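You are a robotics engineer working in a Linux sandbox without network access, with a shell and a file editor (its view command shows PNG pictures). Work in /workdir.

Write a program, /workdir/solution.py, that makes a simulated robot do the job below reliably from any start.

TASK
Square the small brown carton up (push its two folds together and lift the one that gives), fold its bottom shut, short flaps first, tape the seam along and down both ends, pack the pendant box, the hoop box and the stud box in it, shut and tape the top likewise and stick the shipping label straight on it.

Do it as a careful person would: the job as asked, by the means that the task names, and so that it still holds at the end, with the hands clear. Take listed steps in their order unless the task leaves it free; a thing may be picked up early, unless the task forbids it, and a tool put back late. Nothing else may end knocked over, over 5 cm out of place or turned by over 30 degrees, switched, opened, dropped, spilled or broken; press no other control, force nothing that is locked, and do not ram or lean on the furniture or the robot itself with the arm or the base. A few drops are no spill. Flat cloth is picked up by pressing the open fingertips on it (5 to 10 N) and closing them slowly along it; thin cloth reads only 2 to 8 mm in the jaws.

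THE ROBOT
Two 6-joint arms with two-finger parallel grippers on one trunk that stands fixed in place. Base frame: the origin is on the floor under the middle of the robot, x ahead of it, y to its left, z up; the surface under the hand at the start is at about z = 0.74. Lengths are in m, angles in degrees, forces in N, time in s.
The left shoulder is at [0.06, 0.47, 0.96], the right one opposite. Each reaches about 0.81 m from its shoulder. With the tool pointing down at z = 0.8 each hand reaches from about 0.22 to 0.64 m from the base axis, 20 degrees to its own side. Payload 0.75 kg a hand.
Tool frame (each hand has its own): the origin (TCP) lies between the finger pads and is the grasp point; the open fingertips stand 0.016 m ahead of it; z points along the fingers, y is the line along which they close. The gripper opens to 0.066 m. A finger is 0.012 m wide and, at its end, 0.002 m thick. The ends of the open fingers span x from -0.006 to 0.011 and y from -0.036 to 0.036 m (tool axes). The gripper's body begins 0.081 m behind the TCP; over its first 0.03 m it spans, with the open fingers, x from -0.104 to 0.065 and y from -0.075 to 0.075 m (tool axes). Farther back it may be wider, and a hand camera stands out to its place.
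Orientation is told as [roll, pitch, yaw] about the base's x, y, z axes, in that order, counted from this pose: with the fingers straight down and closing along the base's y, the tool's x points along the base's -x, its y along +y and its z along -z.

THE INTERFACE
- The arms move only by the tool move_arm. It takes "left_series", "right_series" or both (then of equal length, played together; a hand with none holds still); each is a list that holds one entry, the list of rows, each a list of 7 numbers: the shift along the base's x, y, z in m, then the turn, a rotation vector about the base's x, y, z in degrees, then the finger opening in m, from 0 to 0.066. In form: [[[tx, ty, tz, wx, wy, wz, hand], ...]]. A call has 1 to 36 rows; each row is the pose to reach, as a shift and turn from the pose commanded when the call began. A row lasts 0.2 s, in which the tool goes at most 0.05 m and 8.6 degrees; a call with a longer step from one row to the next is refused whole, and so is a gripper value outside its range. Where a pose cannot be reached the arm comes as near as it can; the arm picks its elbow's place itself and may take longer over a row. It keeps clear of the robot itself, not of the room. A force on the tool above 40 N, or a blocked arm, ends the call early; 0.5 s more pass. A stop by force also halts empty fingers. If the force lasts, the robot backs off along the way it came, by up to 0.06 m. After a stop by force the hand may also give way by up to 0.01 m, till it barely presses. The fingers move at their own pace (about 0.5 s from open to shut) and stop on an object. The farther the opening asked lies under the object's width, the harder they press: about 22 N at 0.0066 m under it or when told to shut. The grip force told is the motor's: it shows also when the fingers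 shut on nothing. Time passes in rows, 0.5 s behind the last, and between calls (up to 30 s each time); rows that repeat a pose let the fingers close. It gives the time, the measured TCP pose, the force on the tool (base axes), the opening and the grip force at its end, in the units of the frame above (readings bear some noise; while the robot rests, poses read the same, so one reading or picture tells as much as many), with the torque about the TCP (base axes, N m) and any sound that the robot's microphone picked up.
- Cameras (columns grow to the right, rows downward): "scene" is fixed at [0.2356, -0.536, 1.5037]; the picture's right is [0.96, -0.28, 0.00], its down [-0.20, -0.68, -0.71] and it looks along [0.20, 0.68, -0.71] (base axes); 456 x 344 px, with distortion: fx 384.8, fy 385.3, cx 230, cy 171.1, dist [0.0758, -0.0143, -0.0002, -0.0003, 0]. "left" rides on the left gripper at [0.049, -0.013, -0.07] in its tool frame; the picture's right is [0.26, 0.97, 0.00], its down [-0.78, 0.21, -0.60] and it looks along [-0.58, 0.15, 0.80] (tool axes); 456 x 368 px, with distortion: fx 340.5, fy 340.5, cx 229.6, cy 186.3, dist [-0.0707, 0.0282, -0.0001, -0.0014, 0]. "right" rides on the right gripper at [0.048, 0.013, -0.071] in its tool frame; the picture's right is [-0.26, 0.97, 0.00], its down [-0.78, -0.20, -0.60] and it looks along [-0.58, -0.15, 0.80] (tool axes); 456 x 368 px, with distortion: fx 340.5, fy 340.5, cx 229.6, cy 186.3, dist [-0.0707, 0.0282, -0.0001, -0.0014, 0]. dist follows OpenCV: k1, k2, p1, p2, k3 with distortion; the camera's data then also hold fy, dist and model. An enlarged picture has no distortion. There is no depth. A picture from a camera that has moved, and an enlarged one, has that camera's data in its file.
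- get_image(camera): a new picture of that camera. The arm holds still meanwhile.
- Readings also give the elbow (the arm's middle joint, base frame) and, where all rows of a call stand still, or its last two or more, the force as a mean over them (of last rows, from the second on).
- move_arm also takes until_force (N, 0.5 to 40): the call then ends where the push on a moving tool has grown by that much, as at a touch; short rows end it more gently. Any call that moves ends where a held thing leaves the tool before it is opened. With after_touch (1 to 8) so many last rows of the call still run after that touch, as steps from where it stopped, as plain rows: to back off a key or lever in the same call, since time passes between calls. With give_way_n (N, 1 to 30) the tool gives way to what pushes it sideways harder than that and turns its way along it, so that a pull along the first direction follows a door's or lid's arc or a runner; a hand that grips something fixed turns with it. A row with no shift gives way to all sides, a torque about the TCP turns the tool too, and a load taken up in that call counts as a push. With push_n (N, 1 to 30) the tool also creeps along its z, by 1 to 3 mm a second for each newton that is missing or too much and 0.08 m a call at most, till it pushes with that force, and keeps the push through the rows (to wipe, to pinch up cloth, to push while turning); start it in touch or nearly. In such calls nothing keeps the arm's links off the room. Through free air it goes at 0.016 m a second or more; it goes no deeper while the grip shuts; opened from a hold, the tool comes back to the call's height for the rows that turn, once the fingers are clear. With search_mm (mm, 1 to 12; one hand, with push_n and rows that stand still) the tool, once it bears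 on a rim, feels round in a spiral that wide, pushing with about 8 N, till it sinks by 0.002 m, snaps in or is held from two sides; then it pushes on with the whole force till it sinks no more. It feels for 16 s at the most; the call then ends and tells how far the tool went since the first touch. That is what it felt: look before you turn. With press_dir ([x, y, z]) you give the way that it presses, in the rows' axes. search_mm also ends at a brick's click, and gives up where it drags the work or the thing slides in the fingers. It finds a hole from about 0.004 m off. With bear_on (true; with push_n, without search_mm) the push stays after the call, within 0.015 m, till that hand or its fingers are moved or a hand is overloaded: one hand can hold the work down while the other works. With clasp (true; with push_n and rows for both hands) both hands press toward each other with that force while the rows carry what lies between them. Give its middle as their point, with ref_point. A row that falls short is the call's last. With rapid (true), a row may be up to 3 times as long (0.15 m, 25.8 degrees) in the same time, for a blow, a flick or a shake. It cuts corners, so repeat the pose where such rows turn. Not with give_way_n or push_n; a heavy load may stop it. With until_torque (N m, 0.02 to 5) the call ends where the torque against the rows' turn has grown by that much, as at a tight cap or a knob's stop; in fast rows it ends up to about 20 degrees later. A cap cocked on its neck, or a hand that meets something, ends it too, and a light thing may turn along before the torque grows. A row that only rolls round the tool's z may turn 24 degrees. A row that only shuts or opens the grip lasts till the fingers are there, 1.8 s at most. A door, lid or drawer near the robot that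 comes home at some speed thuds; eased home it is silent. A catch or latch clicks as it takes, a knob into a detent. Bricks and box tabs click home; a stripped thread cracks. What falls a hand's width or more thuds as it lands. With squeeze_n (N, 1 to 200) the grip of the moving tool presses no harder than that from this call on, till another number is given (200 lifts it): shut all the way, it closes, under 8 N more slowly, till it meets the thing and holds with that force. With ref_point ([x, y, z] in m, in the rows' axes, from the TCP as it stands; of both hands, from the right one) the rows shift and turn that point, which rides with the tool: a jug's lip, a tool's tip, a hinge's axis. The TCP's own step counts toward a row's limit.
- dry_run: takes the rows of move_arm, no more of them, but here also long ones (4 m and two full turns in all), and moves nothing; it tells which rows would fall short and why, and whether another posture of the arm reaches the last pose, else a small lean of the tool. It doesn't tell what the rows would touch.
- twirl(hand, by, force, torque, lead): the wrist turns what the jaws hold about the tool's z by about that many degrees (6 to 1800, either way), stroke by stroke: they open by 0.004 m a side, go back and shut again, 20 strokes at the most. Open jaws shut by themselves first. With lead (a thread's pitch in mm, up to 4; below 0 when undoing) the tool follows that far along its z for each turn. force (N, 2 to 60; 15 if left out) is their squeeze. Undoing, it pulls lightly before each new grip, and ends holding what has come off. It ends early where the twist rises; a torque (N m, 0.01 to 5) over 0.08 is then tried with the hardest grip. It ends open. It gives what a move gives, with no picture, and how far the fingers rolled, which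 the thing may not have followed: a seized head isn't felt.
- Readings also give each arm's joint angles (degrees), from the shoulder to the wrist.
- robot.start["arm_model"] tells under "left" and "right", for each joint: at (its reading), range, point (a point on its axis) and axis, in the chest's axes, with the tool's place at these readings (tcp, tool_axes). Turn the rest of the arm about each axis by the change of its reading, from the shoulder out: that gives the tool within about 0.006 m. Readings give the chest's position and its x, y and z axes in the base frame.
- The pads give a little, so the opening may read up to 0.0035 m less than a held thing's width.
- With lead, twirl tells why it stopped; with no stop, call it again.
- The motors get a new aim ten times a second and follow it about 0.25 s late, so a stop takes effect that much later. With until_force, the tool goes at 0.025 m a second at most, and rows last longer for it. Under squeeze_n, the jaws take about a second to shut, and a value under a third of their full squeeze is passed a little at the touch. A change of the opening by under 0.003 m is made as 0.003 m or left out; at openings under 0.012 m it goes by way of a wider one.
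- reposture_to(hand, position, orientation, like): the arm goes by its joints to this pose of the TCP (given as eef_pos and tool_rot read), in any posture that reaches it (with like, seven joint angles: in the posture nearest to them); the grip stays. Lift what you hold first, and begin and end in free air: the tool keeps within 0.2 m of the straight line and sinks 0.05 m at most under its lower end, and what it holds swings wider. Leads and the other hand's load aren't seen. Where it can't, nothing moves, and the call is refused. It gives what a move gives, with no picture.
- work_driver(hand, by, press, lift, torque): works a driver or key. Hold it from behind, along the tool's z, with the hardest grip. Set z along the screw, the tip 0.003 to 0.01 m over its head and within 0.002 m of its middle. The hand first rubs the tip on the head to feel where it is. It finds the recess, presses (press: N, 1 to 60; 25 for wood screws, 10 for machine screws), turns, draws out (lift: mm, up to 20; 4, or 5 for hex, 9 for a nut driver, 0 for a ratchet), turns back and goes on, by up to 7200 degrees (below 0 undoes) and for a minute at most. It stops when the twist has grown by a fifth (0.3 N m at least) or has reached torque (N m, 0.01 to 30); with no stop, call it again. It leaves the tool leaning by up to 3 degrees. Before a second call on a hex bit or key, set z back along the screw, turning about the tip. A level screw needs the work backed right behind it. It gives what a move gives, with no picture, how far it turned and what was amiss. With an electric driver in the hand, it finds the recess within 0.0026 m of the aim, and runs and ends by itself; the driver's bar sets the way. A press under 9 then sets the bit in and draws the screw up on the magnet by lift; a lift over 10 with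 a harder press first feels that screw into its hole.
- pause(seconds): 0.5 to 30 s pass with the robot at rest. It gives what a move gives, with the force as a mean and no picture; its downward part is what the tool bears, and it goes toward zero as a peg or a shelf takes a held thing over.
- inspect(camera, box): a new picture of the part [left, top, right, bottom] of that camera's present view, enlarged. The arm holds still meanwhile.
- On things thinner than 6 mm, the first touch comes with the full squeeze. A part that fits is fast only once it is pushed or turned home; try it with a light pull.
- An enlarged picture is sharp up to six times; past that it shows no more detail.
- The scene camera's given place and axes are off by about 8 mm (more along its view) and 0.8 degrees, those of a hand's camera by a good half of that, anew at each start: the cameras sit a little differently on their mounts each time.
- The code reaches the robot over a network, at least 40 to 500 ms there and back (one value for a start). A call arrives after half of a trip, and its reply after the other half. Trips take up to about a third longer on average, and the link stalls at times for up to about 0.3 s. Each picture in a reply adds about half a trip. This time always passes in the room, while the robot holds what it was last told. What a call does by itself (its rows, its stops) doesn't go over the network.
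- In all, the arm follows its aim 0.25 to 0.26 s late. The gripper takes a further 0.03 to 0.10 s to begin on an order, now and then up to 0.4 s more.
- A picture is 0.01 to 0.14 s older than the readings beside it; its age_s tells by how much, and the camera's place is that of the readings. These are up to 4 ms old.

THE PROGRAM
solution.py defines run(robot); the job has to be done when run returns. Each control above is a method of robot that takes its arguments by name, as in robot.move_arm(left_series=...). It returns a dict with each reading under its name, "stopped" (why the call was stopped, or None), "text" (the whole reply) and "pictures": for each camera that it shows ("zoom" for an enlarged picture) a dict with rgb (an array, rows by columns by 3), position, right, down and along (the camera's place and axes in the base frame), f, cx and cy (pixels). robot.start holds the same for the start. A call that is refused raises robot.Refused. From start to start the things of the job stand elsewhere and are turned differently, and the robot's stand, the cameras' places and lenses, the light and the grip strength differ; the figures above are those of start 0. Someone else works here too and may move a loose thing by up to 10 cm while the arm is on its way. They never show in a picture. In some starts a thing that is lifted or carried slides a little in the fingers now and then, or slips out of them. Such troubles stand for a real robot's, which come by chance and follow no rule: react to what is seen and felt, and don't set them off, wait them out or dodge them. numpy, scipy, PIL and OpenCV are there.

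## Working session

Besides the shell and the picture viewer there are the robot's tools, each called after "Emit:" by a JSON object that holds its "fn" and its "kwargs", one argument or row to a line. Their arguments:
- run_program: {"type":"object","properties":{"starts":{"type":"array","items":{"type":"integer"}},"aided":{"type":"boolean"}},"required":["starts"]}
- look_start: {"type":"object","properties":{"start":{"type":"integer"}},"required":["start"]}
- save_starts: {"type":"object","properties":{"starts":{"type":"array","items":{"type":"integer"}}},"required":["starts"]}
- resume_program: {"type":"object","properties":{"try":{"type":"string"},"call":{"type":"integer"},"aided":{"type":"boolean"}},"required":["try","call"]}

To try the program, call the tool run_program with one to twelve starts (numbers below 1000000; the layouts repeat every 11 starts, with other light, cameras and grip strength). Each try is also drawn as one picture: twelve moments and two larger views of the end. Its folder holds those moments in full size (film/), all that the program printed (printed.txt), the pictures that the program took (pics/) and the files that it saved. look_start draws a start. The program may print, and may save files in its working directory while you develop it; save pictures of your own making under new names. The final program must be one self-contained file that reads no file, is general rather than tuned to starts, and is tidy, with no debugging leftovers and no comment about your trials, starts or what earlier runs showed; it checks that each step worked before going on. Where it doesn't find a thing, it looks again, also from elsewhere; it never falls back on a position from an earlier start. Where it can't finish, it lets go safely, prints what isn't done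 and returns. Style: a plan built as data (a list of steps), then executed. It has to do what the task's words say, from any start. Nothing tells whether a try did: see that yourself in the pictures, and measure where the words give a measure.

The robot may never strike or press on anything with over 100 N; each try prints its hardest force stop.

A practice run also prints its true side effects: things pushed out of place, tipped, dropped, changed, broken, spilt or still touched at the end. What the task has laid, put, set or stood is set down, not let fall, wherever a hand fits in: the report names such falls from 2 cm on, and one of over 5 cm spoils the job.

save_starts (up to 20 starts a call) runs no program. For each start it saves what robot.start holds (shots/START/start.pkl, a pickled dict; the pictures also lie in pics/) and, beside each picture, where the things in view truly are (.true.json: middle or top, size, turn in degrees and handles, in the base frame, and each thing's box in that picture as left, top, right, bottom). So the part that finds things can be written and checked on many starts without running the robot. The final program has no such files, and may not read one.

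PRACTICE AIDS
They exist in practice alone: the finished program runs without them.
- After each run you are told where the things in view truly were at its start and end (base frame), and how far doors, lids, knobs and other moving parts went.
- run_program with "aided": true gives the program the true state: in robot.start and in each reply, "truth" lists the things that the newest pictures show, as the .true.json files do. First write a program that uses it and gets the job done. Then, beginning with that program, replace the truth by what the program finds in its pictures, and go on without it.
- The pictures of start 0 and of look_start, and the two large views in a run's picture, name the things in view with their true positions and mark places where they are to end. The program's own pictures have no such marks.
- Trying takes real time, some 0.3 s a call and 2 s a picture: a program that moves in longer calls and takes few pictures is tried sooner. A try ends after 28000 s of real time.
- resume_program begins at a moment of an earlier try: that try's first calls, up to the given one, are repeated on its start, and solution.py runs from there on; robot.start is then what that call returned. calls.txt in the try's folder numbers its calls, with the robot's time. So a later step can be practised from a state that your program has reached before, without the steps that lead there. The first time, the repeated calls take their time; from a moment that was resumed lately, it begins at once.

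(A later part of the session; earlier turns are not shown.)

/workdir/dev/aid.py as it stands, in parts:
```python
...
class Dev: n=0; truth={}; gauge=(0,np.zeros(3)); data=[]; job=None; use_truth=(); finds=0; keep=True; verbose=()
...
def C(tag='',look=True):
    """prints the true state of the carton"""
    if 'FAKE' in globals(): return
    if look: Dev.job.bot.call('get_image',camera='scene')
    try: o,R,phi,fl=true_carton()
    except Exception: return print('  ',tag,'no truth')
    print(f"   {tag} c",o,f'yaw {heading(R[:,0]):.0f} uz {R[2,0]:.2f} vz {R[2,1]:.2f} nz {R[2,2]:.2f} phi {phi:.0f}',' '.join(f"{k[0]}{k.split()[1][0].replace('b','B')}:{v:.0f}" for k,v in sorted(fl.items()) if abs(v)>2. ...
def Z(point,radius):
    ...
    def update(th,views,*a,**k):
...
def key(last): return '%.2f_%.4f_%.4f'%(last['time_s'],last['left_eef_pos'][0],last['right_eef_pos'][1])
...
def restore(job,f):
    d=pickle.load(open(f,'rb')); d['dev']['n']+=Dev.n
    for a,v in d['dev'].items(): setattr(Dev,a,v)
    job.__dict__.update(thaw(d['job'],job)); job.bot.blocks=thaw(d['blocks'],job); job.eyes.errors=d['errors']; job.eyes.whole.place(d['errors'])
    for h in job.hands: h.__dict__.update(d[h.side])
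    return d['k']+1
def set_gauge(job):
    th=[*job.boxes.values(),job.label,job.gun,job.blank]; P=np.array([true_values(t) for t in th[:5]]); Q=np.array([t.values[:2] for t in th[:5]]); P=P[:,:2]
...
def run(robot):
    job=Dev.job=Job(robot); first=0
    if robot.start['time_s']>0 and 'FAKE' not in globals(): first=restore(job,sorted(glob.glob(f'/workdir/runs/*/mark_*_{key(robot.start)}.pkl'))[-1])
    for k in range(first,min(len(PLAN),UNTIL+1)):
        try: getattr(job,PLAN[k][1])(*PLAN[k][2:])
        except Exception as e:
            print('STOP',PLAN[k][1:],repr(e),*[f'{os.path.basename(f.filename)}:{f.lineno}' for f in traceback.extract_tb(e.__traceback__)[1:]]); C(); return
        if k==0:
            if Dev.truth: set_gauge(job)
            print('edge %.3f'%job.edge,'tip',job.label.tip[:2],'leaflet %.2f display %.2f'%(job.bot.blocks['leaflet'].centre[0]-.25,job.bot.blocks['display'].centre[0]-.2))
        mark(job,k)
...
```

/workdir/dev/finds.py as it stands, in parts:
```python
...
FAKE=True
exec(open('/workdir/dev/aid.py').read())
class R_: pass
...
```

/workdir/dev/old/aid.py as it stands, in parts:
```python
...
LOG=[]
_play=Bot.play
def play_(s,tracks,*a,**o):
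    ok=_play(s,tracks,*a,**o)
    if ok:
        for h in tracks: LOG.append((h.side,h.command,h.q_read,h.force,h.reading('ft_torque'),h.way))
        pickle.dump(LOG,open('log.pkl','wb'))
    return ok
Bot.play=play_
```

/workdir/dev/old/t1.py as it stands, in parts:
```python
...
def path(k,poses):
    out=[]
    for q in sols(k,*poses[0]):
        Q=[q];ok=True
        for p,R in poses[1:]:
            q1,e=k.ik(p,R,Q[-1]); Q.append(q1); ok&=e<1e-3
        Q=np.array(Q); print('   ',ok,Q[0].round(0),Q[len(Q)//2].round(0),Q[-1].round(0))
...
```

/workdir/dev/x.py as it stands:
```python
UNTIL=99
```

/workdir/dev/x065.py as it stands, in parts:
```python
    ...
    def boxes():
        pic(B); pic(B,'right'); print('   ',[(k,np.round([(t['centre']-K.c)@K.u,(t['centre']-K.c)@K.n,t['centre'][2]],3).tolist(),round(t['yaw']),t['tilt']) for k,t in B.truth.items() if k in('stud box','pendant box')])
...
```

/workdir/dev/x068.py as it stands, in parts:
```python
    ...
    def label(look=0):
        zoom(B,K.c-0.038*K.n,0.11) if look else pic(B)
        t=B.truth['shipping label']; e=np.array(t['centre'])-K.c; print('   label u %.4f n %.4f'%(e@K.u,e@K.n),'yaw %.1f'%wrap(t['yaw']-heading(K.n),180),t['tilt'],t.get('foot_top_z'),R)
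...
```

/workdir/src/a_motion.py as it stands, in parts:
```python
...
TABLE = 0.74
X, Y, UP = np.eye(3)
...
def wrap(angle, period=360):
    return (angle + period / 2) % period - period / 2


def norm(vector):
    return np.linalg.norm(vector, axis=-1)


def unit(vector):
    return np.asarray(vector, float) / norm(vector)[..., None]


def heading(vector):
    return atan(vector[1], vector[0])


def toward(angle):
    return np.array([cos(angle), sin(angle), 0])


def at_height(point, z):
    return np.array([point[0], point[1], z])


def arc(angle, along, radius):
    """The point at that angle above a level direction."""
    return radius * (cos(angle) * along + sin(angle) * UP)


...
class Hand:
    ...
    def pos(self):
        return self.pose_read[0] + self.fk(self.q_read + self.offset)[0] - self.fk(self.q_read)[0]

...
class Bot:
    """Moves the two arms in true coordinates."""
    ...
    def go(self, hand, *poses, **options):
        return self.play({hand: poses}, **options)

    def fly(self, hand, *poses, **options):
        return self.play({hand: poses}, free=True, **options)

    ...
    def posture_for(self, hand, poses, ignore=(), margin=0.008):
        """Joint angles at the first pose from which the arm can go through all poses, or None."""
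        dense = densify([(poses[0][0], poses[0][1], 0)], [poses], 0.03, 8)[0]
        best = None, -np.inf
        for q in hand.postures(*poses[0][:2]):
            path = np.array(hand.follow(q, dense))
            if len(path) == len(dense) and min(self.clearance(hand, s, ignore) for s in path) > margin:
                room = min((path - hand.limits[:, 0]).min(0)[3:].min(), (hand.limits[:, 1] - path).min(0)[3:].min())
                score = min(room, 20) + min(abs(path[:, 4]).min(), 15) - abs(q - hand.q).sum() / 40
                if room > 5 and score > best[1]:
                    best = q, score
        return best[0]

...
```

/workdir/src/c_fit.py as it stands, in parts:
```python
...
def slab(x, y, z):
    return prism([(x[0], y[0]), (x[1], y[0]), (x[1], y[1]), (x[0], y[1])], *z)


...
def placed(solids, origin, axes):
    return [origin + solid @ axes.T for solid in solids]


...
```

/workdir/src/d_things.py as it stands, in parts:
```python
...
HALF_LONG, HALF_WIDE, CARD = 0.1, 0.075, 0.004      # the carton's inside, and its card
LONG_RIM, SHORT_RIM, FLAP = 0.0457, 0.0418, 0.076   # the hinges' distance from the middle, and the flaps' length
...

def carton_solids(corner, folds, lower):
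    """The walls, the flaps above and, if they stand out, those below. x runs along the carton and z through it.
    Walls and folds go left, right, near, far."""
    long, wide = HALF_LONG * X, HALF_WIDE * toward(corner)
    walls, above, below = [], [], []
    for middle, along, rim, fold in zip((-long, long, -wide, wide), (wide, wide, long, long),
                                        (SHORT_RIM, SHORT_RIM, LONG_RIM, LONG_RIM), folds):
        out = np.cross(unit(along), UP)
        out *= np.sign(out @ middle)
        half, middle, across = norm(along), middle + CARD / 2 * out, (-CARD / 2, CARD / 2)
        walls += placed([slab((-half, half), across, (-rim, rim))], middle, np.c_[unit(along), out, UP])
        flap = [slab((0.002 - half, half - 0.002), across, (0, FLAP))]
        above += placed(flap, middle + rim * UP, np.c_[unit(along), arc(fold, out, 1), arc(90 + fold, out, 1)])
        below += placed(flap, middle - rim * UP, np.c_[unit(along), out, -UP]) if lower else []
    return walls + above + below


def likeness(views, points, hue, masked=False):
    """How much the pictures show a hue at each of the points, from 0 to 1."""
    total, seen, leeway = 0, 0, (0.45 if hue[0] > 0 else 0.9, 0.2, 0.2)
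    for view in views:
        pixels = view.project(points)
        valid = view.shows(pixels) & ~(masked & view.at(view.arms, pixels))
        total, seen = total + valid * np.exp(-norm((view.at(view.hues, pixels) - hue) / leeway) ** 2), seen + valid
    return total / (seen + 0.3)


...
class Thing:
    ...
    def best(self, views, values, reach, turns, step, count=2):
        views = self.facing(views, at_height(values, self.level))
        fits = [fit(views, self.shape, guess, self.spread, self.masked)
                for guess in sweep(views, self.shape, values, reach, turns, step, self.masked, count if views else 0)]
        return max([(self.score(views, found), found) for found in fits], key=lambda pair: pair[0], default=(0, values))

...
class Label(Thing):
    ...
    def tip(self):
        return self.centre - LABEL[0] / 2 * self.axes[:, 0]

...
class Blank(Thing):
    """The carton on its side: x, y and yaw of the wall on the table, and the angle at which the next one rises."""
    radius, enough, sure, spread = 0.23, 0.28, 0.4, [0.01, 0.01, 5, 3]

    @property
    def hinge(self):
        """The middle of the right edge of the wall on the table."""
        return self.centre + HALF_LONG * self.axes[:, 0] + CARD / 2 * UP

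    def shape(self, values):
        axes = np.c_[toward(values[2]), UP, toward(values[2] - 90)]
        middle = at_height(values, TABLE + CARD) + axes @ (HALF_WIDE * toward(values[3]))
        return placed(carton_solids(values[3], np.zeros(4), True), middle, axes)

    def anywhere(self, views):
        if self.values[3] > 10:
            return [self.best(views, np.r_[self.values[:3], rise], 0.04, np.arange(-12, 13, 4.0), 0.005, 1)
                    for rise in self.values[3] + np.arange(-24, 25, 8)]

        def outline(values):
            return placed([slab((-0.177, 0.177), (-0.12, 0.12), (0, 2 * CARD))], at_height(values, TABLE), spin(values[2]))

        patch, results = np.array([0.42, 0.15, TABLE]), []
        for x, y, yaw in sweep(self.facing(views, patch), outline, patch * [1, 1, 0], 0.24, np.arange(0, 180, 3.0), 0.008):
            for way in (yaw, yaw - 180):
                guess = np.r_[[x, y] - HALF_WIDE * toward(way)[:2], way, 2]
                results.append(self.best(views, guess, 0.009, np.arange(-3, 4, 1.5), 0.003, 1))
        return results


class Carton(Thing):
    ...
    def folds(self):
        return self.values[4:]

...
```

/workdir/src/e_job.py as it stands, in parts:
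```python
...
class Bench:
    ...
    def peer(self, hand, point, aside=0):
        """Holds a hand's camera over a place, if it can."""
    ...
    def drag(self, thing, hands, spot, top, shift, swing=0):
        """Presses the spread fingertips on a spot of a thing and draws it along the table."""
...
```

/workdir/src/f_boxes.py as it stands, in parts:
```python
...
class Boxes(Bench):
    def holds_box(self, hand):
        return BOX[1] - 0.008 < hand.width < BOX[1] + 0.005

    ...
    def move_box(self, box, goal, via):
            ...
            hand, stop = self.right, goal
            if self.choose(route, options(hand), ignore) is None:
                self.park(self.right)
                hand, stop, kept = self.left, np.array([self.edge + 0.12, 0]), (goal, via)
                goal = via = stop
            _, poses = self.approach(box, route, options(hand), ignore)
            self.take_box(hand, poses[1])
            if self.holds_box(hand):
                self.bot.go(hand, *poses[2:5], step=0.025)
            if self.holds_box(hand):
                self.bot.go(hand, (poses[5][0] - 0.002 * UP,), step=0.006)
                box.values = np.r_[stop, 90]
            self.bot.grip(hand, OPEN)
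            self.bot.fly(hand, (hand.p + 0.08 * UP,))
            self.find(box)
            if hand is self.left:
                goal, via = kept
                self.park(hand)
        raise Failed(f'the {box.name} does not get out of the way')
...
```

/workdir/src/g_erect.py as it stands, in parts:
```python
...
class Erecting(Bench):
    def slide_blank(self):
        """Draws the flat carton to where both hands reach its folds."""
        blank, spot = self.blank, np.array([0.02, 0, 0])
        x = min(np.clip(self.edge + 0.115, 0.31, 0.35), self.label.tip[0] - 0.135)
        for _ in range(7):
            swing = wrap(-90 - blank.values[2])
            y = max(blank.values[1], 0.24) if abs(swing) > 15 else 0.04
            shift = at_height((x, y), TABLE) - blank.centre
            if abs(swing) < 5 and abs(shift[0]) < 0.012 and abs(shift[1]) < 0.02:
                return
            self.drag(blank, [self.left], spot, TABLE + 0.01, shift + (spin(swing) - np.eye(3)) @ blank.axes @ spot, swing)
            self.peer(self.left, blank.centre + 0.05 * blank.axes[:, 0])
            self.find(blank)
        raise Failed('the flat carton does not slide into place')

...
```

```bash
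cd /workdir; python3 - <<'E'
s=open('dev/aid.py').read()
old=s[s.index("    if robot.start['time_s']>0 and"):s.index("    for k in range(first")]
new='''    if robot.start['time_s']>0 and 'FAKE' not in globals():
        me=np.array([float(x) for x in key(robot.start).split('_')]); F=sorted(glob.glob('/workdir/runs/*/mark_[0-9]*.pkl'))[::-1]
        D=[abs((np.array([float(x) for x in f[:-4].split('_')[-3:]])-me)*[1,300,300]).sum() for f in F]
        print('resumed',F[int(np.argmin(D))][14:36],'%.2f'%min(D)); first=restore(job,F[int(np.argmin(D))])
'''
s=s.replace(old,new)
s=s.replace("    for h in job.hands: h.__dict__.update(d[h.side])\n    return","    for h in job.hands: h.__dict__.update(d[h.side])\n    for n,b in job.boxes.items(): b.hue=BOX_HUES[n]\n    return")
open('dev/aid.py','w').write(s)
E
sed -n 76,80p runs/070_start13/calls.txt; cat runs/071_start13/calls.txt | tail -3
```

```text
76 88.9 s reposture_to
77 90.5 s reposture_to
78 121.6 s pause
79 123.2 s reposture_to
80 124.8 s reposture_to
77 90.5 s reposture_to
78 121.6 s pause
79 121.7 s get_image
```

Emit:
{"fn": "run_program", "kwargs": {
  "starts": [13,16,21],
  "aided": true
}}

```text
start 13: the program ran to its end; ended at 194 s after 138 calls; force stops 0; side effects: none; picture: runs/072_start13/film.png
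truly, at the start (base frame, m): small brown carton middle [0.449, 0.245, 0.742], turned -64.0 degrees; pendant box middle [0.477, -0.169, 0.757], turned 6.0 degrees; small brown carton inside top [0.413, 0.228, 0.819], turned -64.0 degrees; hoop box middle [0.354, 0.016, 0.757], turned -90.0 degrees; stud box middle [0.539, -0.058, 0.757], turned -76.0 degrees; shipping label middle [0.619, -0.081, 0.815], turned -91.0 degrees; small brown carton left bottom flap middle [0.366, 0.233, 0.748], turned to 0.0 degrees (shut 90.0, open 0.0); small brown carton front bottom flap middle [0.373, 0.209, 0.742], turned to -0.0 degrees (shut 90.0, open 0.0); small brown carton back bottom flap middle [0.438, 0.074, 0.751], turned to 0.0 degrees (shut 90.0, open 0.0); small brown carton left wall middle [0.438, 0.268, 0.748], turned to 2.0 degrees (shut 90.0, open 0.0); small brown carton right bottom flap middle [0.453, 0.053, 0.744], turned to -0.0 degrees (shut 90.0, open 0.0); small brown carton back wall middle [0.514, 0.11, 0.751], turned to 178.0 degrees (shut 90.0, open 0.0); small brown carton left top flap middle [0.51, 0.303, 0.748], turned to 0.0 degrees (shut 90.0, open 0.0); small brown carton front top flap middle [0.524, 0.282, 0.742], turned to -0.0 degrees (shut 90.0, open 0.0); small brown carton back top flap middle [0.589, 0.147, 0.751], turned to 0.0 degrees (shut 90.0, open 0.0); hook bar middle [0.597, -0.52, 0.748], turned -90.0 degrees
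truly, at the end (base frame, m): pendant box middle [0.366, -0.604, 0.757], turned 90.0 degrees; small brown carton inside top [0.414, 0.239, 0.818], turned -68.0 degrees; hoop box middle [0.354, 0.016, 0.757], turned -90.0 degrees; stud box middle [0.49, -0.052, 0.757], turned -83.0 degrees; shipping label middle [0.619, -0.081, 0.815], turned -91.0 degrees; label feeder middle [0.657, -0.082, 0.777], turned -91.0 degrees; small brown carton right bottom flap middle [0.443, 0.061, 0.744], turned to -0.0 degrees (shut 90.0, open 0.0); small brown carton back bottom flap middle [0.43, 0.083, 0.751], turned to 0.0 degrees (shut 90.0, open 0.0); small brown carton right wall middle [0.517, 0.091, 0.744], turned to 2.0 degrees (shut 90.0, open 0.0); small brown carton back wall middle [0.508, 0.115, 0.751], turned to 178.0 degrees (shut 90.0, open 0.0); small brown carton right top flap middle [0.591, 0.122, 0.744], turned to -0.0 degrees (shut 90.0, open 0.0); black fan pendant middle [0.605, -0.315, 0.77], turned -90.0 degrees; small brown carton back top flap middle [0.585, 0.147, 0.751], turned to 0.0 degrees (shut 90.0, open 0.0); gold fan pendant middle [0.641, -0.315, 0.77], turned -90.0 degrees; copper fan pendant middle [0.677, -0.315, 0.77], turned -90.0 degrees; black fan pendant middle [0.713, -0.315, 0.77], turned -90.0 degrees
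truly, parts that move: small brown carton left bottom flap turns from 90 (shut) to 0 (open) degrees: 0 at the start, 0 to 0 on the way, 0 at the end; small brown carton front bottom flap turns from 90 (shut) to 0 (open) degrees: -0 at the start, -0 to -0 on the way, 0 at the end; small brown carton back bottom flap turns from 90 (shut) to 0 (open) degrees: 0 at the start, 0 to 0 on the way, 0 at the end; small brown carton left wall turns from 90 (shut) to 0 (open) degrees: 2 at the start, 2 to 2 on the way, 2 at the end; small brown carton right bottom flap turns from 90 (shut) to 0 (open) degrees: -0 at the start, -0 to -0 on the way, -0 at the end; small brown carton back wall turns from 90 (shut) to 0 (open) degrees: 178 at the start, 178 to 178 on the way, 178 at the end; small brown carton left top flap turns from 90 (shut) to 0 (open) degrees: 0 at the start, 0 to 0 on the way, 0 at the end; small brown carton front top flap turns from 90 (shut) to 0 (open) degrees: -0 at the start, -0 to -0 on the way, -0 at the end
gauge 0.4 [0.    0.001 0.   ] | pend q0.85 1mm -0d | hoop q0.77 1mm 0d | stud q0.88 1mm -0d | labe q0.66 1mm -0d | tape q0.77 0mm 0d | cart q0.66 2mm 0d
edge 0.295 tip [ 0.574 -0.076] leaflet 0.76 display 0.61
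== 0 ('survey',) done: call 78 t 122
  f7 pendan sr q0.92 [ 0.479 -0.164] [6] err [1, 1, 0] 0s
  f8 pendan sr q0.13 NOT FOUND [ 0.479 -0.164] [6] err [41, -71, 2] 1s
  f9 pendan slr q0.85 [ 0.438 -0.093] [5] err [0, 0, 0] 2s
  f10 pendan sr q0.91 [ 0.438 -0.093] [5] err [0, 0, 0] 0s
  f11 pendan r q0.86 [ 0.372 -0.6  ] [90] err [2, 0, 0] 0s
  f12 stud b sr q0.90 [ 0.539 -0.053] [104] err [-1, 0, 0] 0s
  f13 stud b sr q0.93 [ 0.491 -0.048] [97] err [0, 0, 0] 0s
STOP ('clear_boxes',) Failed('the right hand cannot reach [ 0.491 -0.048  0.8  ]') f_boxes.py:63 f_boxes.py:44 f_boxes.py:13 a_motion.py:297 a_motion.py:258 a_motion.py:282
    c [0.479 0.189 0.746] yaw -67 uz 0.00 vz -0.00 nz 1.00 phi 2

start 16: the program ran to its end; ended at 331 s after 224 calls; force stops 0; side effects: none; picture: runs/072_start16/film.png
truly, at the start (base frame, m): pendant box middle [0.284, -0.09, 0.757], turned -120.0 degrees; small brown carton inside top [0.28, 0.275, 0.818], turned -90.0 degrees; hoop box middle [0.411, -0.108, 0.757], turned -144.0 degrees; stud box middle [0.503, 0.13, 0.757], turned 129.0 degrees; shipping label middle [0.513, -0.05, 0.815], turned -90.0 degrees; small brown carton left top flap middle [0.4, 0.3, 0.748], turned to 0.0 degrees (shut 90.0, open 0.0); small brown carton front top flap middle [0.404, 0.275, 0.742], turned to 0.0 degrees (shut 90.0, open 0.0); small brown carton left wall middle [0.32, 0.3, 0.748], turned to 2.0 degrees (shut 90.0, open 0.0); small brown carton left bottom flap middle [0.24, 0.3, 0.748], turned to 0.0 degrees (shut 90.0, open 0.0); small brown carton back top flap middle [0.404, 0.125, 0.751], turned to 0.0 degrees (shut 90.0, open 0.0); red tape gun middle [0.354, 0.504, 0.769], turned 10.0 degrees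; small brown carton back wall middle [0.32, 0.125, 0.751], turned to 178.0 degrees (shut 90.0, open 0.0); small brown carton right top flap middle [0.4, 0.1, 0.744], turned to -0.0 degrees (shut 90.0, open 0.0); small brown carton right wall middle [0.32, 0.1, 0.744], turned to 2.0 degrees (shut 90.0, open 0.0); small brown carton back bottom flap middle [0.236, 0.125, 0.751], turned to 0.0 degrees (shut 90.0, open 0.0); leaflet middle [0.689, 0.28, 0.873], turned -90.0 degrees
truly, at the end (base frame, m): small brown carton middle [0.327, 0.137, 0.742], turned -88.0 degrees; pendant box middle [0.296, -0.595, 0.757], turned -89.0 degrees; small brown carton inside top [0.287, 0.135, 0.818], turned -88.0 degrees; hoop box middle [0.297, -0.488, 0.757], turned -89.0 degrees; stud box middle [0.297, -0.378, 0.757], turned 92.0 degrees; shipping label middle [0.513, -0.05, 0.815], turned -90.0 degrees; small brown carton left wall middle [0.326, 0.17, 0.778], turned to 25.8 degrees (shut 90.0, open 0.0); small brown carton left bottom flap middle [0.246, 0.167, 0.778], turned to 0.0 degrees (shut 90.0, open 0.0); small brown carton left top flap middle [0.406, 0.173, 0.778], turned to 0.0 degrees (shut 90.0, open 0.0); red tape gun middle [0.354, 0.504, 0.769], turned 10.0 degrees; small brown carton back wall middle [0.332, 0.002, 0.811], turned to 154.2 degrees (shut 90.0, open 0.0); small brown carton right wall middle [0.333, -0.032, 0.775], turned to 25.8 degrees (shut 90.0, open 0.0); small brown carton back bottom flap middle [0.248, -0.001, 0.811], turned to 0.4 degrees (shut 90.0, open 0.0); small brown carton front bottom flap middle [0.243, 0.133, 0.742], turned to 0.7 degrees (shut 90.0, open 0.0); small brown carton right bottom flap middle [0.253, -0.035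, 0.775], turned to 0.0 degrees (shut 90.0, open 0.0); small brown carton front top flap middle [0.411, 0.14, 0.743], turned to 1.2 degrees (shut 90.0, open 0.0)
truly, parts that move: small brown carton left top flap turns from 90 (shut) to 0 (open) degrees: 0 at the start, 0 to 0 on the way, 0 at the end; small brown carton front top flap turns from 90 (shut) to 0 (open) degrees: 0 at the start, 0 to 1.3 on the way, 1.2 at the end; small brown carton left wall turns from 90 (shut) to 0 (open) degrees: 2 at the start, 2 to 79.6 on the way, 25.8 at the end; small brown carton left bottom flap turns from 90 (shut) to 0 (open) degrees: 0 at the start, 0 to 0 on the way, 0 at the end; small brown carton back top flap turns from 90 (shut) to 0 (open) degrees: 0 at the start, 0 to 0 on the way, 0 at the end; small brown carton back wall turns from 90 (shut) to 0 (open) degrees: 178 at the start, 100.4 to 178 on the way, 154.2 at the end; small brown carton right top flap turns from 90 (shut) to 0 (open) degrees: -0 at the start, -0 to -0 on the way, -0 at the end; small brown carton right wall turns from 90 (shut) to 0 (open) degrees: 2 at the start, 2 to 79.6 on the way, 25.8 at the end
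gauge -0.7 [-0.003  0.002  0.   ] | pend q0.88 1mm 1d | hoop q0.76 1mm 0d | stud q0.86 1mm 0d | labe q0.56 1mm -0d | tape q0.71 2mm 0d | cart q0.51 3mm 1d
edge 0.160 tip [ 0.463 -0.053] leaflet 0.60 display 0.44
== 0 ('survey',) done: call 79 t 131
  f7 pendan sr q0.87 [ 0.281 -0.091] [59] err [1, 0, 0] 0s
  f8 pendan sr q0.78 [ 0.289 -0.595] [90] err [4, 2, 0] 0s
  f9 hoop b sr q0.81 [ 0.407 -0.109] [35] err [1, 2, 0] 0s
  f10 hoop b sr q0.76 [ 0.29  -0.489] [89] err [3, 1, -1] 0s
  f11 stud b sl q0.85 [0.5   0.126] [129] err [-1, 0, 0] 0s
  f12 stud b sl q0.72 [0.281 0.002] [89] err [3, 3, 0] 0s
  f13 stud b sr q0.74 [0.281 0.002] [88] err [4, 3, -2] 0s
  f14 stud b sr q0.83 [ 0.291 -0.38 ] [91] err [2, 0, 0] 0s
== 1 ('clear_boxes',) done: call 156 t 233
  f15 carton sl q0.41 [0.318 0.275] [-90, 1] err [-1, 2, 0, -1] 1s
  f16 carton sl q0.44 [0.316 0.039] [-90, 1] err [-1, 1, 0, -1] 1s
== 2 ('slide_blank',) done: call 169 t 251
  f17 carton sr q0.48 [0.325 0.043] [-89, 27] err [2, -8, -1, 2] 1s
== 3 ('lift_fold',) done: call 204 t 294
  f18 carton s q0.39 [0.294 0.036] [-89, 55] err [-31, -98, 0, 29] 2s
== 4 ('overbend',) done: call 224 t 331

start 21: the program ran to its end; ended at 371 s after 220 calls; force stops 1, the hardest at 40 N; side effects: none; picture: runs/072_start21/film.png
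truly, at the start (base frame, m): pendant box middle [0.347, 0.066, 0.757], turned 19.0 degrees; small brown carton inside top [0.286, 0.181, 0.819], turned 8.0 degrees; hoop box middle [0.242, -0.11, 0.757], turned -96.0 degrees; stud box middle [0.395, -0.042, 0.757], turned -25.0 degrees; shipping label middle [0.57, -0.018, 0.815], turned -106.0 degrees; small brown carton back top flap middle [0.416, 0.324, 0.751], turned to 0.0 degrees (shut 90.0, open 0.0); red tape gun middle [0.354, 0.504, 0.769], turned 10.0 degrees; leaflet middle [0.687, 0.31, 0.873], turned -95.0 degrees; small brown carton back wall middle [0.428, 0.241, 0.751], turned to 178.0 degrees (shut 90.0, open 0.0); small brown carton front top flap middle [0.268, 0.303, 0.742], turned to -0.0 degrees (shut 90.0, open 0.0); small brown carton back bottom flap middle [0.44, 0.159, 0.751], turned to 0.0 degrees (shut 90.0, open 0.0); small brown carton left bottom flap middle [0.266, 0.137, 0.748], turned to 0.0 degrees (shut 90.0, open 0.0); small brown carton left top flap middle [0.244, 0.295, 0.748], turned to 0.0 degrees (shut 90.0, open 0.0); small brown carton front bottom flap middle [0.292, 0.137, 0.742], turned to -0.0 degrees (shut 90.0, open 0.0); small brown carton left wall middle [0.255, 0.216, 0.748], turned to 2.0 degrees (shut 90.0, open 0.0); black fan pendant middle [0.455, -0.315, 0.77], turned -90.0 degrees
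truly, at the end (base frame, m): small brown carton middle [0.33, 0.185, 0.742], turned 0.0 degrees; pendant box middle [0.295, -0.383, 0.757], turned 90.0 degrees; small brown carton inside top [0.33, 0.146, 0.818], turned 0.0 degrees; hoop box middle [0.286, -0.6, 0.757], turned -91.0 degrees; stud box middle [0.29, -0.492, 0.757], turned -90.0 degrees; shipping label middle [0.57, -0.018, 0.815], turned -106.0 degrees; small brown carton left top flap middle [0.304, 0.265, 0.748], turned to 0.0 degrees (shut 90.0, open 0.0); small brown carton left wall middle [0.305, 0.185, 0.748], turned to 2.0 degrees (shut 90.0, open 0.0); small brown carton front top flap middle [0.329, 0.269, 0.742], turned to 0.1 degrees (shut 90.0, open 0.0); small brown carton left bottom flap middle [0.305, 0.105, 0.748], turned to 0.0 degrees (shut 90.0, open 0.0); small brown carton front bottom flap middle [0.331, 0.102, 0.742], turned to 0.1 degrees (shut 90.0, open 0.0); small brown carton back top flap middle [0.479, 0.271, 0.751], turned to 0.0 degrees (shut 90.0, open 0.0); small brown carton back wall middle [0.48, 0.187, 0.751], turned to 178.0 degrees (shut 90.0, open 0.0); small brown carton back bottom flap middle [0.48, 0.103, 0.751], turned to 0.0 degrees (shut 90.0, open 0.0); red tape gun middle [0.354, 0.504, 0.769], turned 10.0 degrees; hook bar middle [0.447, -0.52, 0.748], turned -90.0 degrees
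truly, parts that move: small brown carton back top flap turns from 90 (shut) to 0 (open) degrees: 0 at the start, 0 to 0 on the way, 0 at the end; small brown carton back wall turns from 90 (shut) to 0 (open) degrees: 178 at the start, 178 to 178 on the way, 178 at the end; small brown carton front top flap turns from 90 (shut) to 0 (open) degrees: -0 at the start, -0 to 0.1 on the way, 0.1 at the end; small brown carton back bottom flap turns from 90 (shut) to 0 (open) degrees: 0 at the start, 0 to 0 on the way, 0 at the end; small brown carton left bottom flap turns from 90 (shut) to 0 (open) degrees: 0 at the start, 0 to 0 on the way, 0 at the end; small brown carton left top flap turns from 90 (shut) to 0 (open) degrees: 0 at the start, 0 to 0 on the way, 0 at the end; small brown carton front bottom flap turns from 90 (shut) to 0 (open) degrees: -0 at the start, -0 to 0.1 on the way, 0.1 at the end; small brown carton left wall turns from 90 (shut) to 0 (open) degrees: 2 at the start, 2 to 2 on the way, 2 at the end
gauge 0.1 [-0.002  0.002  0.   ] | pend q0.80 0mm 0d | hoop q0.80 3mm -0d | stud q0.86 1mm -0d | labe q0.61 1mm 1d | tape q0.87 2mm -0d | cart q0.54 1mm 1d
edge 0.160 tip [ 0.526 -0.003] leaflet 0.59 display 0.45
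== 0 ('survey',) done: call 79 t 129
  f7 hoop b sr q0.95 [ 0.24 -0.11] [84] err [0, -2, 0] 0s
  f8 hoop b sr q0.80 [ 0.287 -0.602] [90] err [1, -4, 0] 0s
  f9 stud b sr q0.93 [ 0.394 -0.041] [155] err [0, -1, 0] 0s
  f10 stud b sr q0.86 [ 0.29  -0.492] [90] err [1, -2, 0] 0s
  f11 pendan sr q0.95 [0.345 0.068] [19] err [0, -1, 0] 0s
   # 128 stopped in row 4 (right hand): the force on the tool passed its limit at 40 N (the readings are from after the stop); the commande
  f12 pendan s q0.93 [ 0.294 -0.383] [90] err [0, -3, 0] 0s
== 1 ('clear_boxes',) done: call 135 t 206
  f13 carton sl q0.60 [0.278 0.223] [9, 2] err [0, 0, 0, 0] 1s
  f14 carton sl q0.61 [0.321 0.186] [2, 2] err [0, 0, 0, 0] 5s
  f15 carton sl q0.64 [0.321 0.186] [2, 2] err [0, 0, 0, 0] 1s
  f16 carton sl q0.62 [0.325 0.186] [2, 2] err [0, 0, 0, 0] 6s
  f17 carton sl q0.64 [0.325 0.186] [2, 2] err [0, 0, 0, 0] 1s
  f18 carton sl q0.61 [0.324 0.187] [2, 2] err [0, 0, 0, 0] 6s
  f19 carton sl q0.65 [0.324 0.187] [2, 2] err [0, 0, 0, 0] 1s
  f20 carton sl q0.62 [0.324 0.188] [2, 2] err [0, 0, 0, 0] 6s
  f21 carton sl q0.65 [0.324 0.188] [1, 2] err [0, 0, 0, 0] 1s
  f22 carton sl q0.62 [0.327 0.188] [1, 2] err [0, 0, 0, 0] 6s
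  f23 carton sl q0.63 [0.327 0.188] [1, 2] err [0, 0, 0, 0] 1s
  f24 carton sl q0.47 [0.323 0.188] [1, 3] err [-4, 1, 0, 1] 6s
  f25 carton sl q0.65 [0.327 0.188] [1, 2] err [0, 1, 0, 0] 1s
  f26 carton sl q0.63 [0.328 0.188] [1, 2] err [0, 1, 0, 0] 5s
STOP ('slide_blank',) Failed('the flat carton does not slide into place') g_erect.py:19
    c [0.403 0.189 0.746] yaw 1 uz 0.00 vz 0.00 nz 1.00 phi 2
```

```bash
cd /workdir; grep -n "stopped" runs/072_start21/printed.txt | cut -c1-400; sed -n 122,131p runs/072_start21/calls.txt; python3 dev/finds.py 072_start21/12 072_start21/16 072_start16/17 072_start16/18 072_start21/11; ls runs/072_start16/film
```

```text
9:   # 128 stopped in row 4 (right hand): the force on the tool passed its limit at 40 N (the readings are from after the stop); the commande
122 185.7 s move_arm
123 186.6 s move_arm
124 187.5 s move_arm
125 188.9 s move_arm
126 190.5 s move_arm
127 195.3 s move_arm
128 197.1 s move_arm
129 198.6 s move_arm
130 199.9 s move_arm
131 200.1 s inspect
072_start21/12 pendant box True q0.93 [ 0.294 -0.383 90.011] err [ 0. -3. -0.] true scores [0.8] 0.3s
072_start21/16 carton True q0.62 [0.325 0.186 1.931 2.027] err [0. 0. 0. 0.] true scores [0.72, 0.41] 6.1s
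072_start16/17 carton True q0.48 [  0.325   0.043 -88.835  27.296] err [ 2. -8. -1.  2.] true scores [0.57, 0.46] 0.8s
072_start16/18 carton True q0.39 [  0.294   0.036 -88.784  55.092] err [-31. -98.  -0.  29.] true scores [0.56] 2.5s
072_start21/11 pendant box True q0.95 [ 0.345  0.068 19.415] err [ 0. -1.  0.] true scores [0.91, 0.87] 0.4s
00_0s.png
01_12s.png
02_35s.png
03_52s.png
04_68s.png
05_92s.png
06_139s.png
07_173s.png
08_204s.png
09_240s.png
10_298s.png
11_331s.png
```

View /workdir/pics/m.png

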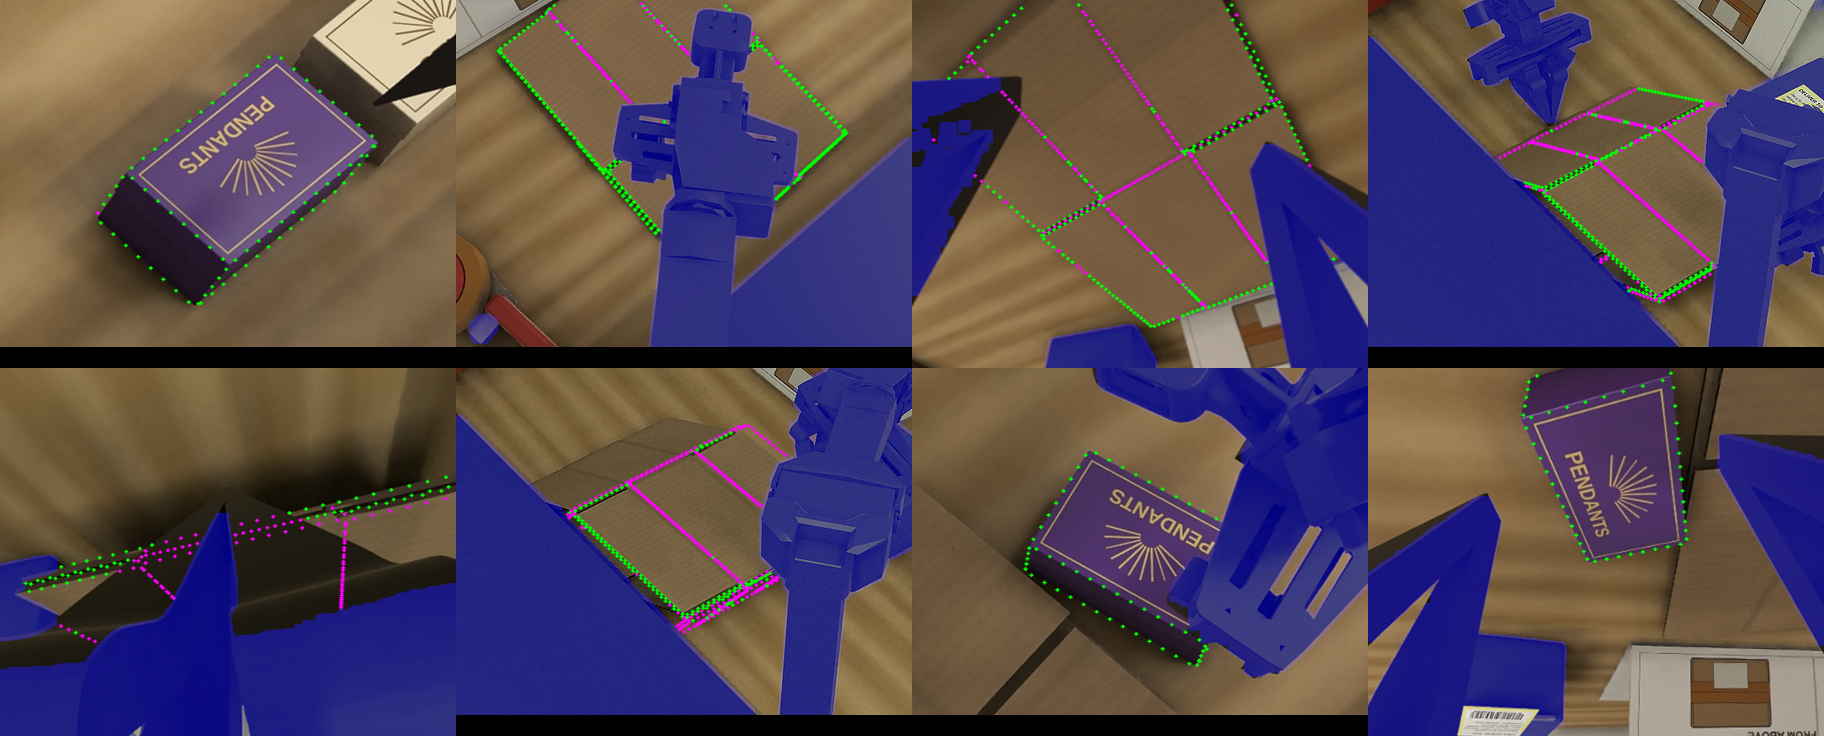

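```bash
cd /workdir; python3 - <<'E'
s=open('src/d_things.py').read()
old=s[s.index("def carton_solids"):s.index("def likeness")]
new='''def carton_solids(corner, folds, legs):
    """The walls, with those flaps that are not folded yet, and the upper flaps. x runs along the carton and z through it.
    Walls and folds go left, right, near, far."""
    long, wide = HALF_LONG * X, HALF_WIDE * toward(corner)
    walls, flaps = [], []
    for k, (middle, along) in enumerate(((-long, wide), (long, wide), (-wide, long), (wide, long))):
        out = np.cross(unit(along), UP)
        out *= np.sign(out @ middle)
        half, middle, across, rim = norm(along), middle + CARD / 2 * out, (-CARD / 2, CARD / 2), (SHORT_RIM, LONG_RIM)[k // 2]
        height = -rim - FLAP * legs, rim + FLAP * (folds is None)
        walls += placed([slab((-half, half), across, height)], middle, np.c_[unit(along), out, UP])
        if folds is not None:
            flaps += placed([slab((0.002 - half, half - 0.002), across, (0, FLAP))], middle + rim * UP,
                            np.c_[unit(along), arc(folds[k], out, 1), arc(90 + folds[k], out, 1)])
    return walls + flaps


'''
s=s.replace(old,new).replace("carton_solids(values[3], np.zeros(4), True)","carton_solids(values[3], None, True)").replace("0.23, 0.28, 0.4,","0.23, 0.42, 0.6,")
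s=s.replace('''            return [self.best(views, np.r_[self.values[:3], rise], 0.04, np.arange(-12, 13, 4.0), 0.005, 1)
                    for rise in self.values[3] + np.arange(-24, 25, 8)]''','''            return [self.best(views, np.r_[self.values[:3], rise], 0.12, np.arange(-12, 13, 4.0), 0.006, 1)
                    for rise in range(4, 95, 8)]''')
open('src/d_things.py','w').write(s)
s=open('src/a_motion.py').read()
s=s.replace("if room > 5 and score > best[1]:","if room > 5 and path[:, 2].min() > 30 and score > best[1]:")
open('src/a_motion.py','w').write(s)
s=open('src/f_boxes.py').read()
s=s.replace('''                self.bot.go(hand, *poses[2:5], step=0.025)
            if self.holds_box(hand):
                self.bot.go(hand, (poses[5][0] - 0.002 * UP,), step=0.006)''','''                height = hand.pos[2]
                self.bot.fly(hand, *poses[2:5], step=0.025)
            if self.holds_box(hand):
                self.bot.go(hand, (at_height(hand.p, height + 0.001),), step=0.005)''')
open('src/f_boxes.py','w').write(s)
s=open('src/g_erect.py').read()
old=s[s.index("        blank, spot = self.blank"):s.index("            self.peer(")]
new='''        blank = self.blank
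        place = np.array([min(np.clip(self.edge + 0.115, 0.31, 0.35), self.label.tip[0] - 0.135), 0.02, TABLE])
        for _ in range(8):
            swing, spot, goal = wrap(-90 - blank.values[2]), 0.02 * X, place
            if abs(swing) > 15:
                spot, goal = HALF_WIDE * X, np.array([0.365, 0.21, TABLE])
            shift = goal - blank.centre - blank.axes @ spot
            if abs(swing) < 5 and abs(shift[0]) < 0.012 and abs(shift[1]) < 0.02:
                return
            self.drag(blank, [self.left], spot, TABLE + 0.01, shift, swing)
'''
s=s.replace(old,new)
open('src/g_erect.py','w').write(s)
s=open('dev/aid.py').read()
s=s.replace("KEYS=(",'''_play=Bot.play
def play_(s,tracks,*a,**o):
    ok=_play(s,tracks,*a,**o); st=[f for f in traceback.extract_stack() if '/src/' in f.filename]; names={f.name for f in st}
    if names&set(Dev.verbose) and not names&{'touch','feel','settle','travel'} and 'FAKE' not in globals():
        f=[f for f in st if '/a_' not in f.filename][-1]; C(f'{Dev.n} {f.name[:6]}:{f.lineno} '+' '.join(map(repr,tracks))+' |')
    return ok
Bot.play=play_
def after(cls,name):
    inner=getattr(cls,name)
    def f(s,h,*a,**k):
        n=Dev.n; r=inner(s,h,*a,**k)
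        if {f.name for f in traceback.extract_stack()}&set(Dev.verbose): C(f'{Dev.n} {name}({Dev.n-n}) {h} |')
        return r
    setattr(cls,name,f)
after(Bot,'touch'); after(Job,'feel'); after(Bot,'settle')
KEYS=(''',1)
s=s.replace('''print(f"   {tag} c",o,f'yaw {heading(R[:,0]):.0f} uz {R[2,0]:.2f} vz {R[2,1]:.2f} nz {R[2,2]:.2f} phi {phi:.0f}',''','''tip=np.degrees(np.arccos(abs(R[2]).max())); print(f" {tag} c",o,f'yaw {heading(R[:,0]):.0f}'+f' tip {tip:.0f}'*int(tip>1.5)+f' phi {phi:.0f}',''')
open('dev/aid.py','w').write(s)
E
python3 dev/finds.py 072_start21/16 072_start16/17 072_start16/18 072_start16/15 072_start16/16; python3 dev/fake.py 0 1 2 3 4 5 6 7 8 9 10 2>&1 | grep -v calls| cut -c1-250; echo "Dev.verbose=('overbend','lift_fold')" > dev/x.py
```

```text
072_start21/16 carton True q0.76 [0.323 0.186 1.764 2.194] err [-2.  1.  0.  0.] true scores [0.73, 0.49] 5.1s
072_start16/17 carton True q0.66 [  0.326   0.05  -89.162  25.864] err [ 3. -1. -1.  0.] true scores [0.67, 0.65] 7.8s
072_start16/18 carton True q0.71 [  0.325   0.133 -88.641  26.766] err [ 0. -1. -0.  1.] true scores [0.68] 4.4s
072_start16/15 carton True q0.56 [  0.318   0.276 -90.356   1.383] err [-2.  3.  0. -1.] true scores [0.5, 0.26] 5.2s
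072_start16/16 carton True q0.54 [  0.316   0.041 -89.821   1.104] err [-1.  2.  0. -1.] true scores [0.52, 0.38] 3.6s
-- 0 edge 0.245 tip [ 0.491 -0.066] leaflet 0.62 display 0.49
-- 1 edge 0.200 tip [ 0.492 -0.114] leaflet 0.62 display 0.44
-- 2 edge 0.290 tip [ 0.574 -0.08 ] leaflet 0.62 display 0.53
-- 3 edge 0.230 tip [ 0.564 -0.036] leaflet 0.62 display 0.47
-- 4 edge 0.200 tip [0.55  0.062] leaflet 0.62 display 0.44
-- 5 edge 0.180 tip [ 0.468 -0.05 ] leaflet 0.62 display 0.44
-- 6 edge 0.265 tip [ 0.579 -0.072] leaflet 0.62 display 0.51
-- 7 edge 0.200 tip [ 0.518 -0.05 ] leaflet 0.62 display 0.44
-- 8 edge 0.200 tip [0.536 0.04 ] leaflet 0.62 display 0.44
-- 9 edge 0.225 tip [0.613 0.084] leaflet 0.62 display 0.47
-- 10 edge 0.200 tip [ 0.527 -0.006] leaflet 0.62 display 0.44
```

Emit:
{"fn": "resume_program", "kwargs": {
  "try": "072_start16",
  "call": 169,
  "aided": true
}}

```text
start 16: the program ran to its end; ended at 337 s after 74 calls; force stops 0; side effects: none; picture: runs/073_start16/film.png
truly, at the start (base frame, m): pendant box middle [0.284, -0.09, 0.757], turned -120.0 degrees; small brown carton inside top [0.28, 0.275, 0.818], turned -90.0 degrees; hoop box middle [0.411, -0.108, 0.757], turned -144.0 degrees; stud box middle [0.503, 0.13, 0.757], turned 129.0 degrees; shipping label middle [0.513, -0.05, 0.815], turned -90.0 degrees; small brown carton left top flap middle [0.4, 0.3, 0.748], turned to 0.0 degrees (shut 90.0, open 0.0); small brown carton front top flap middle [0.404, 0.275, 0.742], turned to 0.0 degrees (shut 90.0, open 0.0); small brown carton left wall middle [0.32, 0.3, 0.748], turned to 2.0 degrees (shut 90.0, open 0.0); small brown carton left bottom flap middle [0.24, 0.3, 0.748], turned to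 0.0 degrees (shut 90.0, open 0.0); small brown carton back top flap middle [0.404, 0.125, 0.751], turned to 0.0 degrees (shut 90.0, open 0.0); red tape gun middle [0.354, 0.504, 0.769], turned 10.0 degrees; small brown carton back wall middle [0.32, 0.125, 0.751], turned to 178.0 degrees (shut 90.0, open 0.0); small brown carton right top flap middle [0.4, 0.1, 0.744], turned to -0.0 degrees (shut 90.0, open 0.0); small brown carton right wall middle [0.32, 0.1, 0.744], turned to 2.0 degrees (shut 90.0, open 0.0); small brown carton back bottom flap middle [0.236, 0.125, 0.751], turned to 0.0 degrees (shut 90.0, open 0.0); leaflet middle [0.689, 0.28, 0.873], turned -90.0 degrees
truly, at the end (base frame, m): small brown carton middle [0.324, 0.138, 0.742], turned -91.0 degrees; pendant box middle [0.296, -0.595, 0.757], turned -89.0 degrees; small brown carton inside top [0.284, 0.138, 0.818], turned -91.0 degrees; hoop box middle [0.297, -0.488, 0.757], turned -89.0 degrees; stud box middle [0.297, -0.378, 0.757], turned 92.0 degrees; shipping label middle [0.513, -0.05, 0.815], turned -90.0 degrees; small brown carton left wall middle [0.324, 0.172, 0.78], turned to 27.3 degrees (shut 90.0, open 0.0); small brown carton left bottom flap middle [0.244, 0.173, 0.78], turned to 0.0 degrees (shut 90.0, open 0.0); small brown carton left top flap middle [0.404, 0.171, 0.78], turned to 0.0 degrees (shut 90.0, open 0.0); red tape gun middle [0.354, 0.504, 0.769], turned 10.0 degrees; small brown carton back wall middle [0.322, 0.004, 0.814], turned to 152.7 degrees (shut 90.0, open 0.0); small brown carton right wall middle [0.322, -0.03, 0.776], turned to 27.3 degrees (shut 90.0, open 0.0); small brown carton back bottom flap middle [0.239, 0.005, 0.814], turned to 0.4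 degrees (shut 90.0, open 0.0); small brown carton front bottom flap middle [0.24, 0.138, 0.742], turned to 0.1 degrees (shut 90.0, open 0.0); small brown carton back top flap middle [0.406, 0.004, 0.814], turned to 0.0 degrees (shut 90.0, open 0.0); small brown carton front top flap middle [0.408, 0.137, 0.742], turned to 0.2 degrees (shut 90.0, open 0.0)
truly, parts that move: small brown carton left top flap turns from 90 (shut) to 0 (open) degrees: 0 at the start, 0 to 0 on the way, 0 at the end; small brown carton front top flap turns from 90 (shut) to 0 (open) degrees: 0 at the start, 0 to 0.2 on the way, 0.2 at the end; small brown carton left wall turns from 90 (shut) to 0 (open) degrees: 2 at the start, 2 to 79.6 on the way, 27.3 at the end; small brown carton left bottom flap turns from 90 (shut) to 0 (open) degrees: 0 at the start, 0 to 0 on the way, 0 at the end; small brown carton back top flap turns from 90 (shut) to 0 (open) degrees: 0 at the start, 0 to 0 on the way, 0 at the end; small brown carton back wall turns from 90 (shut) to 0 (open) degrees: 178 at the start, 100.4 to 178 on the way, 152.7 at the end; small brown carton right top flap turns from 90 (shut) to 0 (open) degrees: -0 at the start, -0 to -0 on the way, -0 at the end; small brown carton right wall turns from 90 (shut) to 0 (open) degrees: 2 at the start, 2 to 79.6 on the way, 27.3 at the end
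c [ 0.316 -0.037  0.746] yaw -90 phi 2 
 176 touch_:26 l [0.316 0.165 0.768] lag [ 1  0 -1] F [ 0 -1  4] w 0.0000 | c [ 0.316 -0.037  0.746] yaw -90 phi 2 
 182 touch(5) l [0.316 0.166 0.756] lag [0 1 2] F [-10  12  18] w 0.0000 | c [ 0.316 -0.037  0.746] yaw -90 phi 2 
 187 touch_:25 r [ 0.315 -0.235  0.783] lag [-2 -1 -2] F [2 1 4] w 0.0000 | c [ 0.316 -0.037  0.746] yaw -90 phi 2 
 189 touch_:26 r [ 0.315 -0.235  0.77 ] lag [-2  0  0] F [0 1 4] w 0.0000 | c [ 0.316 -0.037  0.746] yaw -90 phi 2 
 195 touch(5) r [ 0.315 -0.235  0.757] lag [-2  0  2] F [-7 -6 11] w 0.0000 | c [ 0.316 -0.037  0.746] yaw -90 phi 2 
 197 lift_f:45 r [ 0.315 -0.235  0.763] lag [-1 -1  1] F [ 2  1 -5] w 0.0000 | c [ 0.316 -0.037  0.746] yaw -90 phi 2 
 205 feel(7) r [ 0.32  -0.206  0.761] lag [ 3 -6 -1] F [-4 -9  2] w 0.0000 | c [ 0.317 -0.024  0.746] yaw -90 phi 2 
 207 lift_f:53 r [ 0.329 -0.092  0.903] lag [10 -4  7] F [-4 -9  6] w 0.0000 | c [0.319 0.035 0.818] yaw -90 phi 80 
 209 lift_f:54 r [ 0.33  -0.187  0.83 ] lag [ 11 -15   0] F [  1 -11  10] w 0.0000 | c [ 0.318 -0.014  0.78 ] yaw -90 phi 30 
 211 lift_f:55 r [ 0.319 -0.244  0.851] lag [ 0 -2  1] F [ 5  4 -2] w 0.0000 | c [ 0.318 -0.017  0.777] yaw -91 phi 26 
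  f17 carton sr q0.67 [0.318 0.048] [-90, 28] err [0, -2, 0, 2] 1s
== 3 ('lift_fold',) done: call 215 t 296
 216 overbe:71 r [ 0.316 -0.2    0.839] lag [0 2 1] F [-4 -4  2] w 0.0660 | c [ 0.318 -0.018  0.777] yaw -91 phi 26 
 218 overbe:72 r [ 0.314 -0.201  0.796] lag [-2  0 -2] F [2 0 3] w 0.0660 | c [ 0.318 -0.022  0.766] yaw -91 phi 18 
 228 feel(9) r [ 0.319 -0.163  0.798] lag [ 3 -6 -3] F [-5 -9  3] w 0.0660 | c [ 0.318 -0.022  0.767] yaw -91 phi 18 
 230 overbe:75 r [ 0.329 -0.047  0.91 ] lag [11 -3 12] F [ -6 -18  13] w 0.0663 | c [0.326 0.038 0.822] yaw -90 tip 3 phi 78 
 232 overbe:77 l [0.315 0.184 0.765] lag [ 0  0 -1] F [ 4 -5 -5] w 0.0000 | c [0.324 0.048 0.817] yaw -91 tip 2 phi 74 
 234 overbe:78 l [0.319 0.334 0.918] lag [ 2 -1  2] F [ 0  0 -6] w 0.0000 | c [0.32  0.062 0.777] yaw -90 tip 2 phi 27 
 236 overbe:79 r [0.318 0.094 0.854] lag [-1  0 -7] F [ -7 -14   0] w 0.0660 | c [0.32  0.069 0.778] yaw -91 phi 27 
 238 overbe:81 r [0.318 0.002 0.904] lag [ 0 -1 -7] F [ 6 11 -2] w 0.0660 | c [0.32  0.069 0.778] yaw -91 phi 27 
 240 overbe:82 r [ 0.315 -0.198  0.99 ] lag [-1 -1 -1] F [ 5  4 -1] w 0.0660 | c [0.32  0.069 0.778] yaw -91 phi 27 
  f18 carton s q0.72 [0.323 0.134] [-92, 28] err [1, -1, 0, 1] 4s
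== 4 ('overbend',) done: call 243 t 336
```

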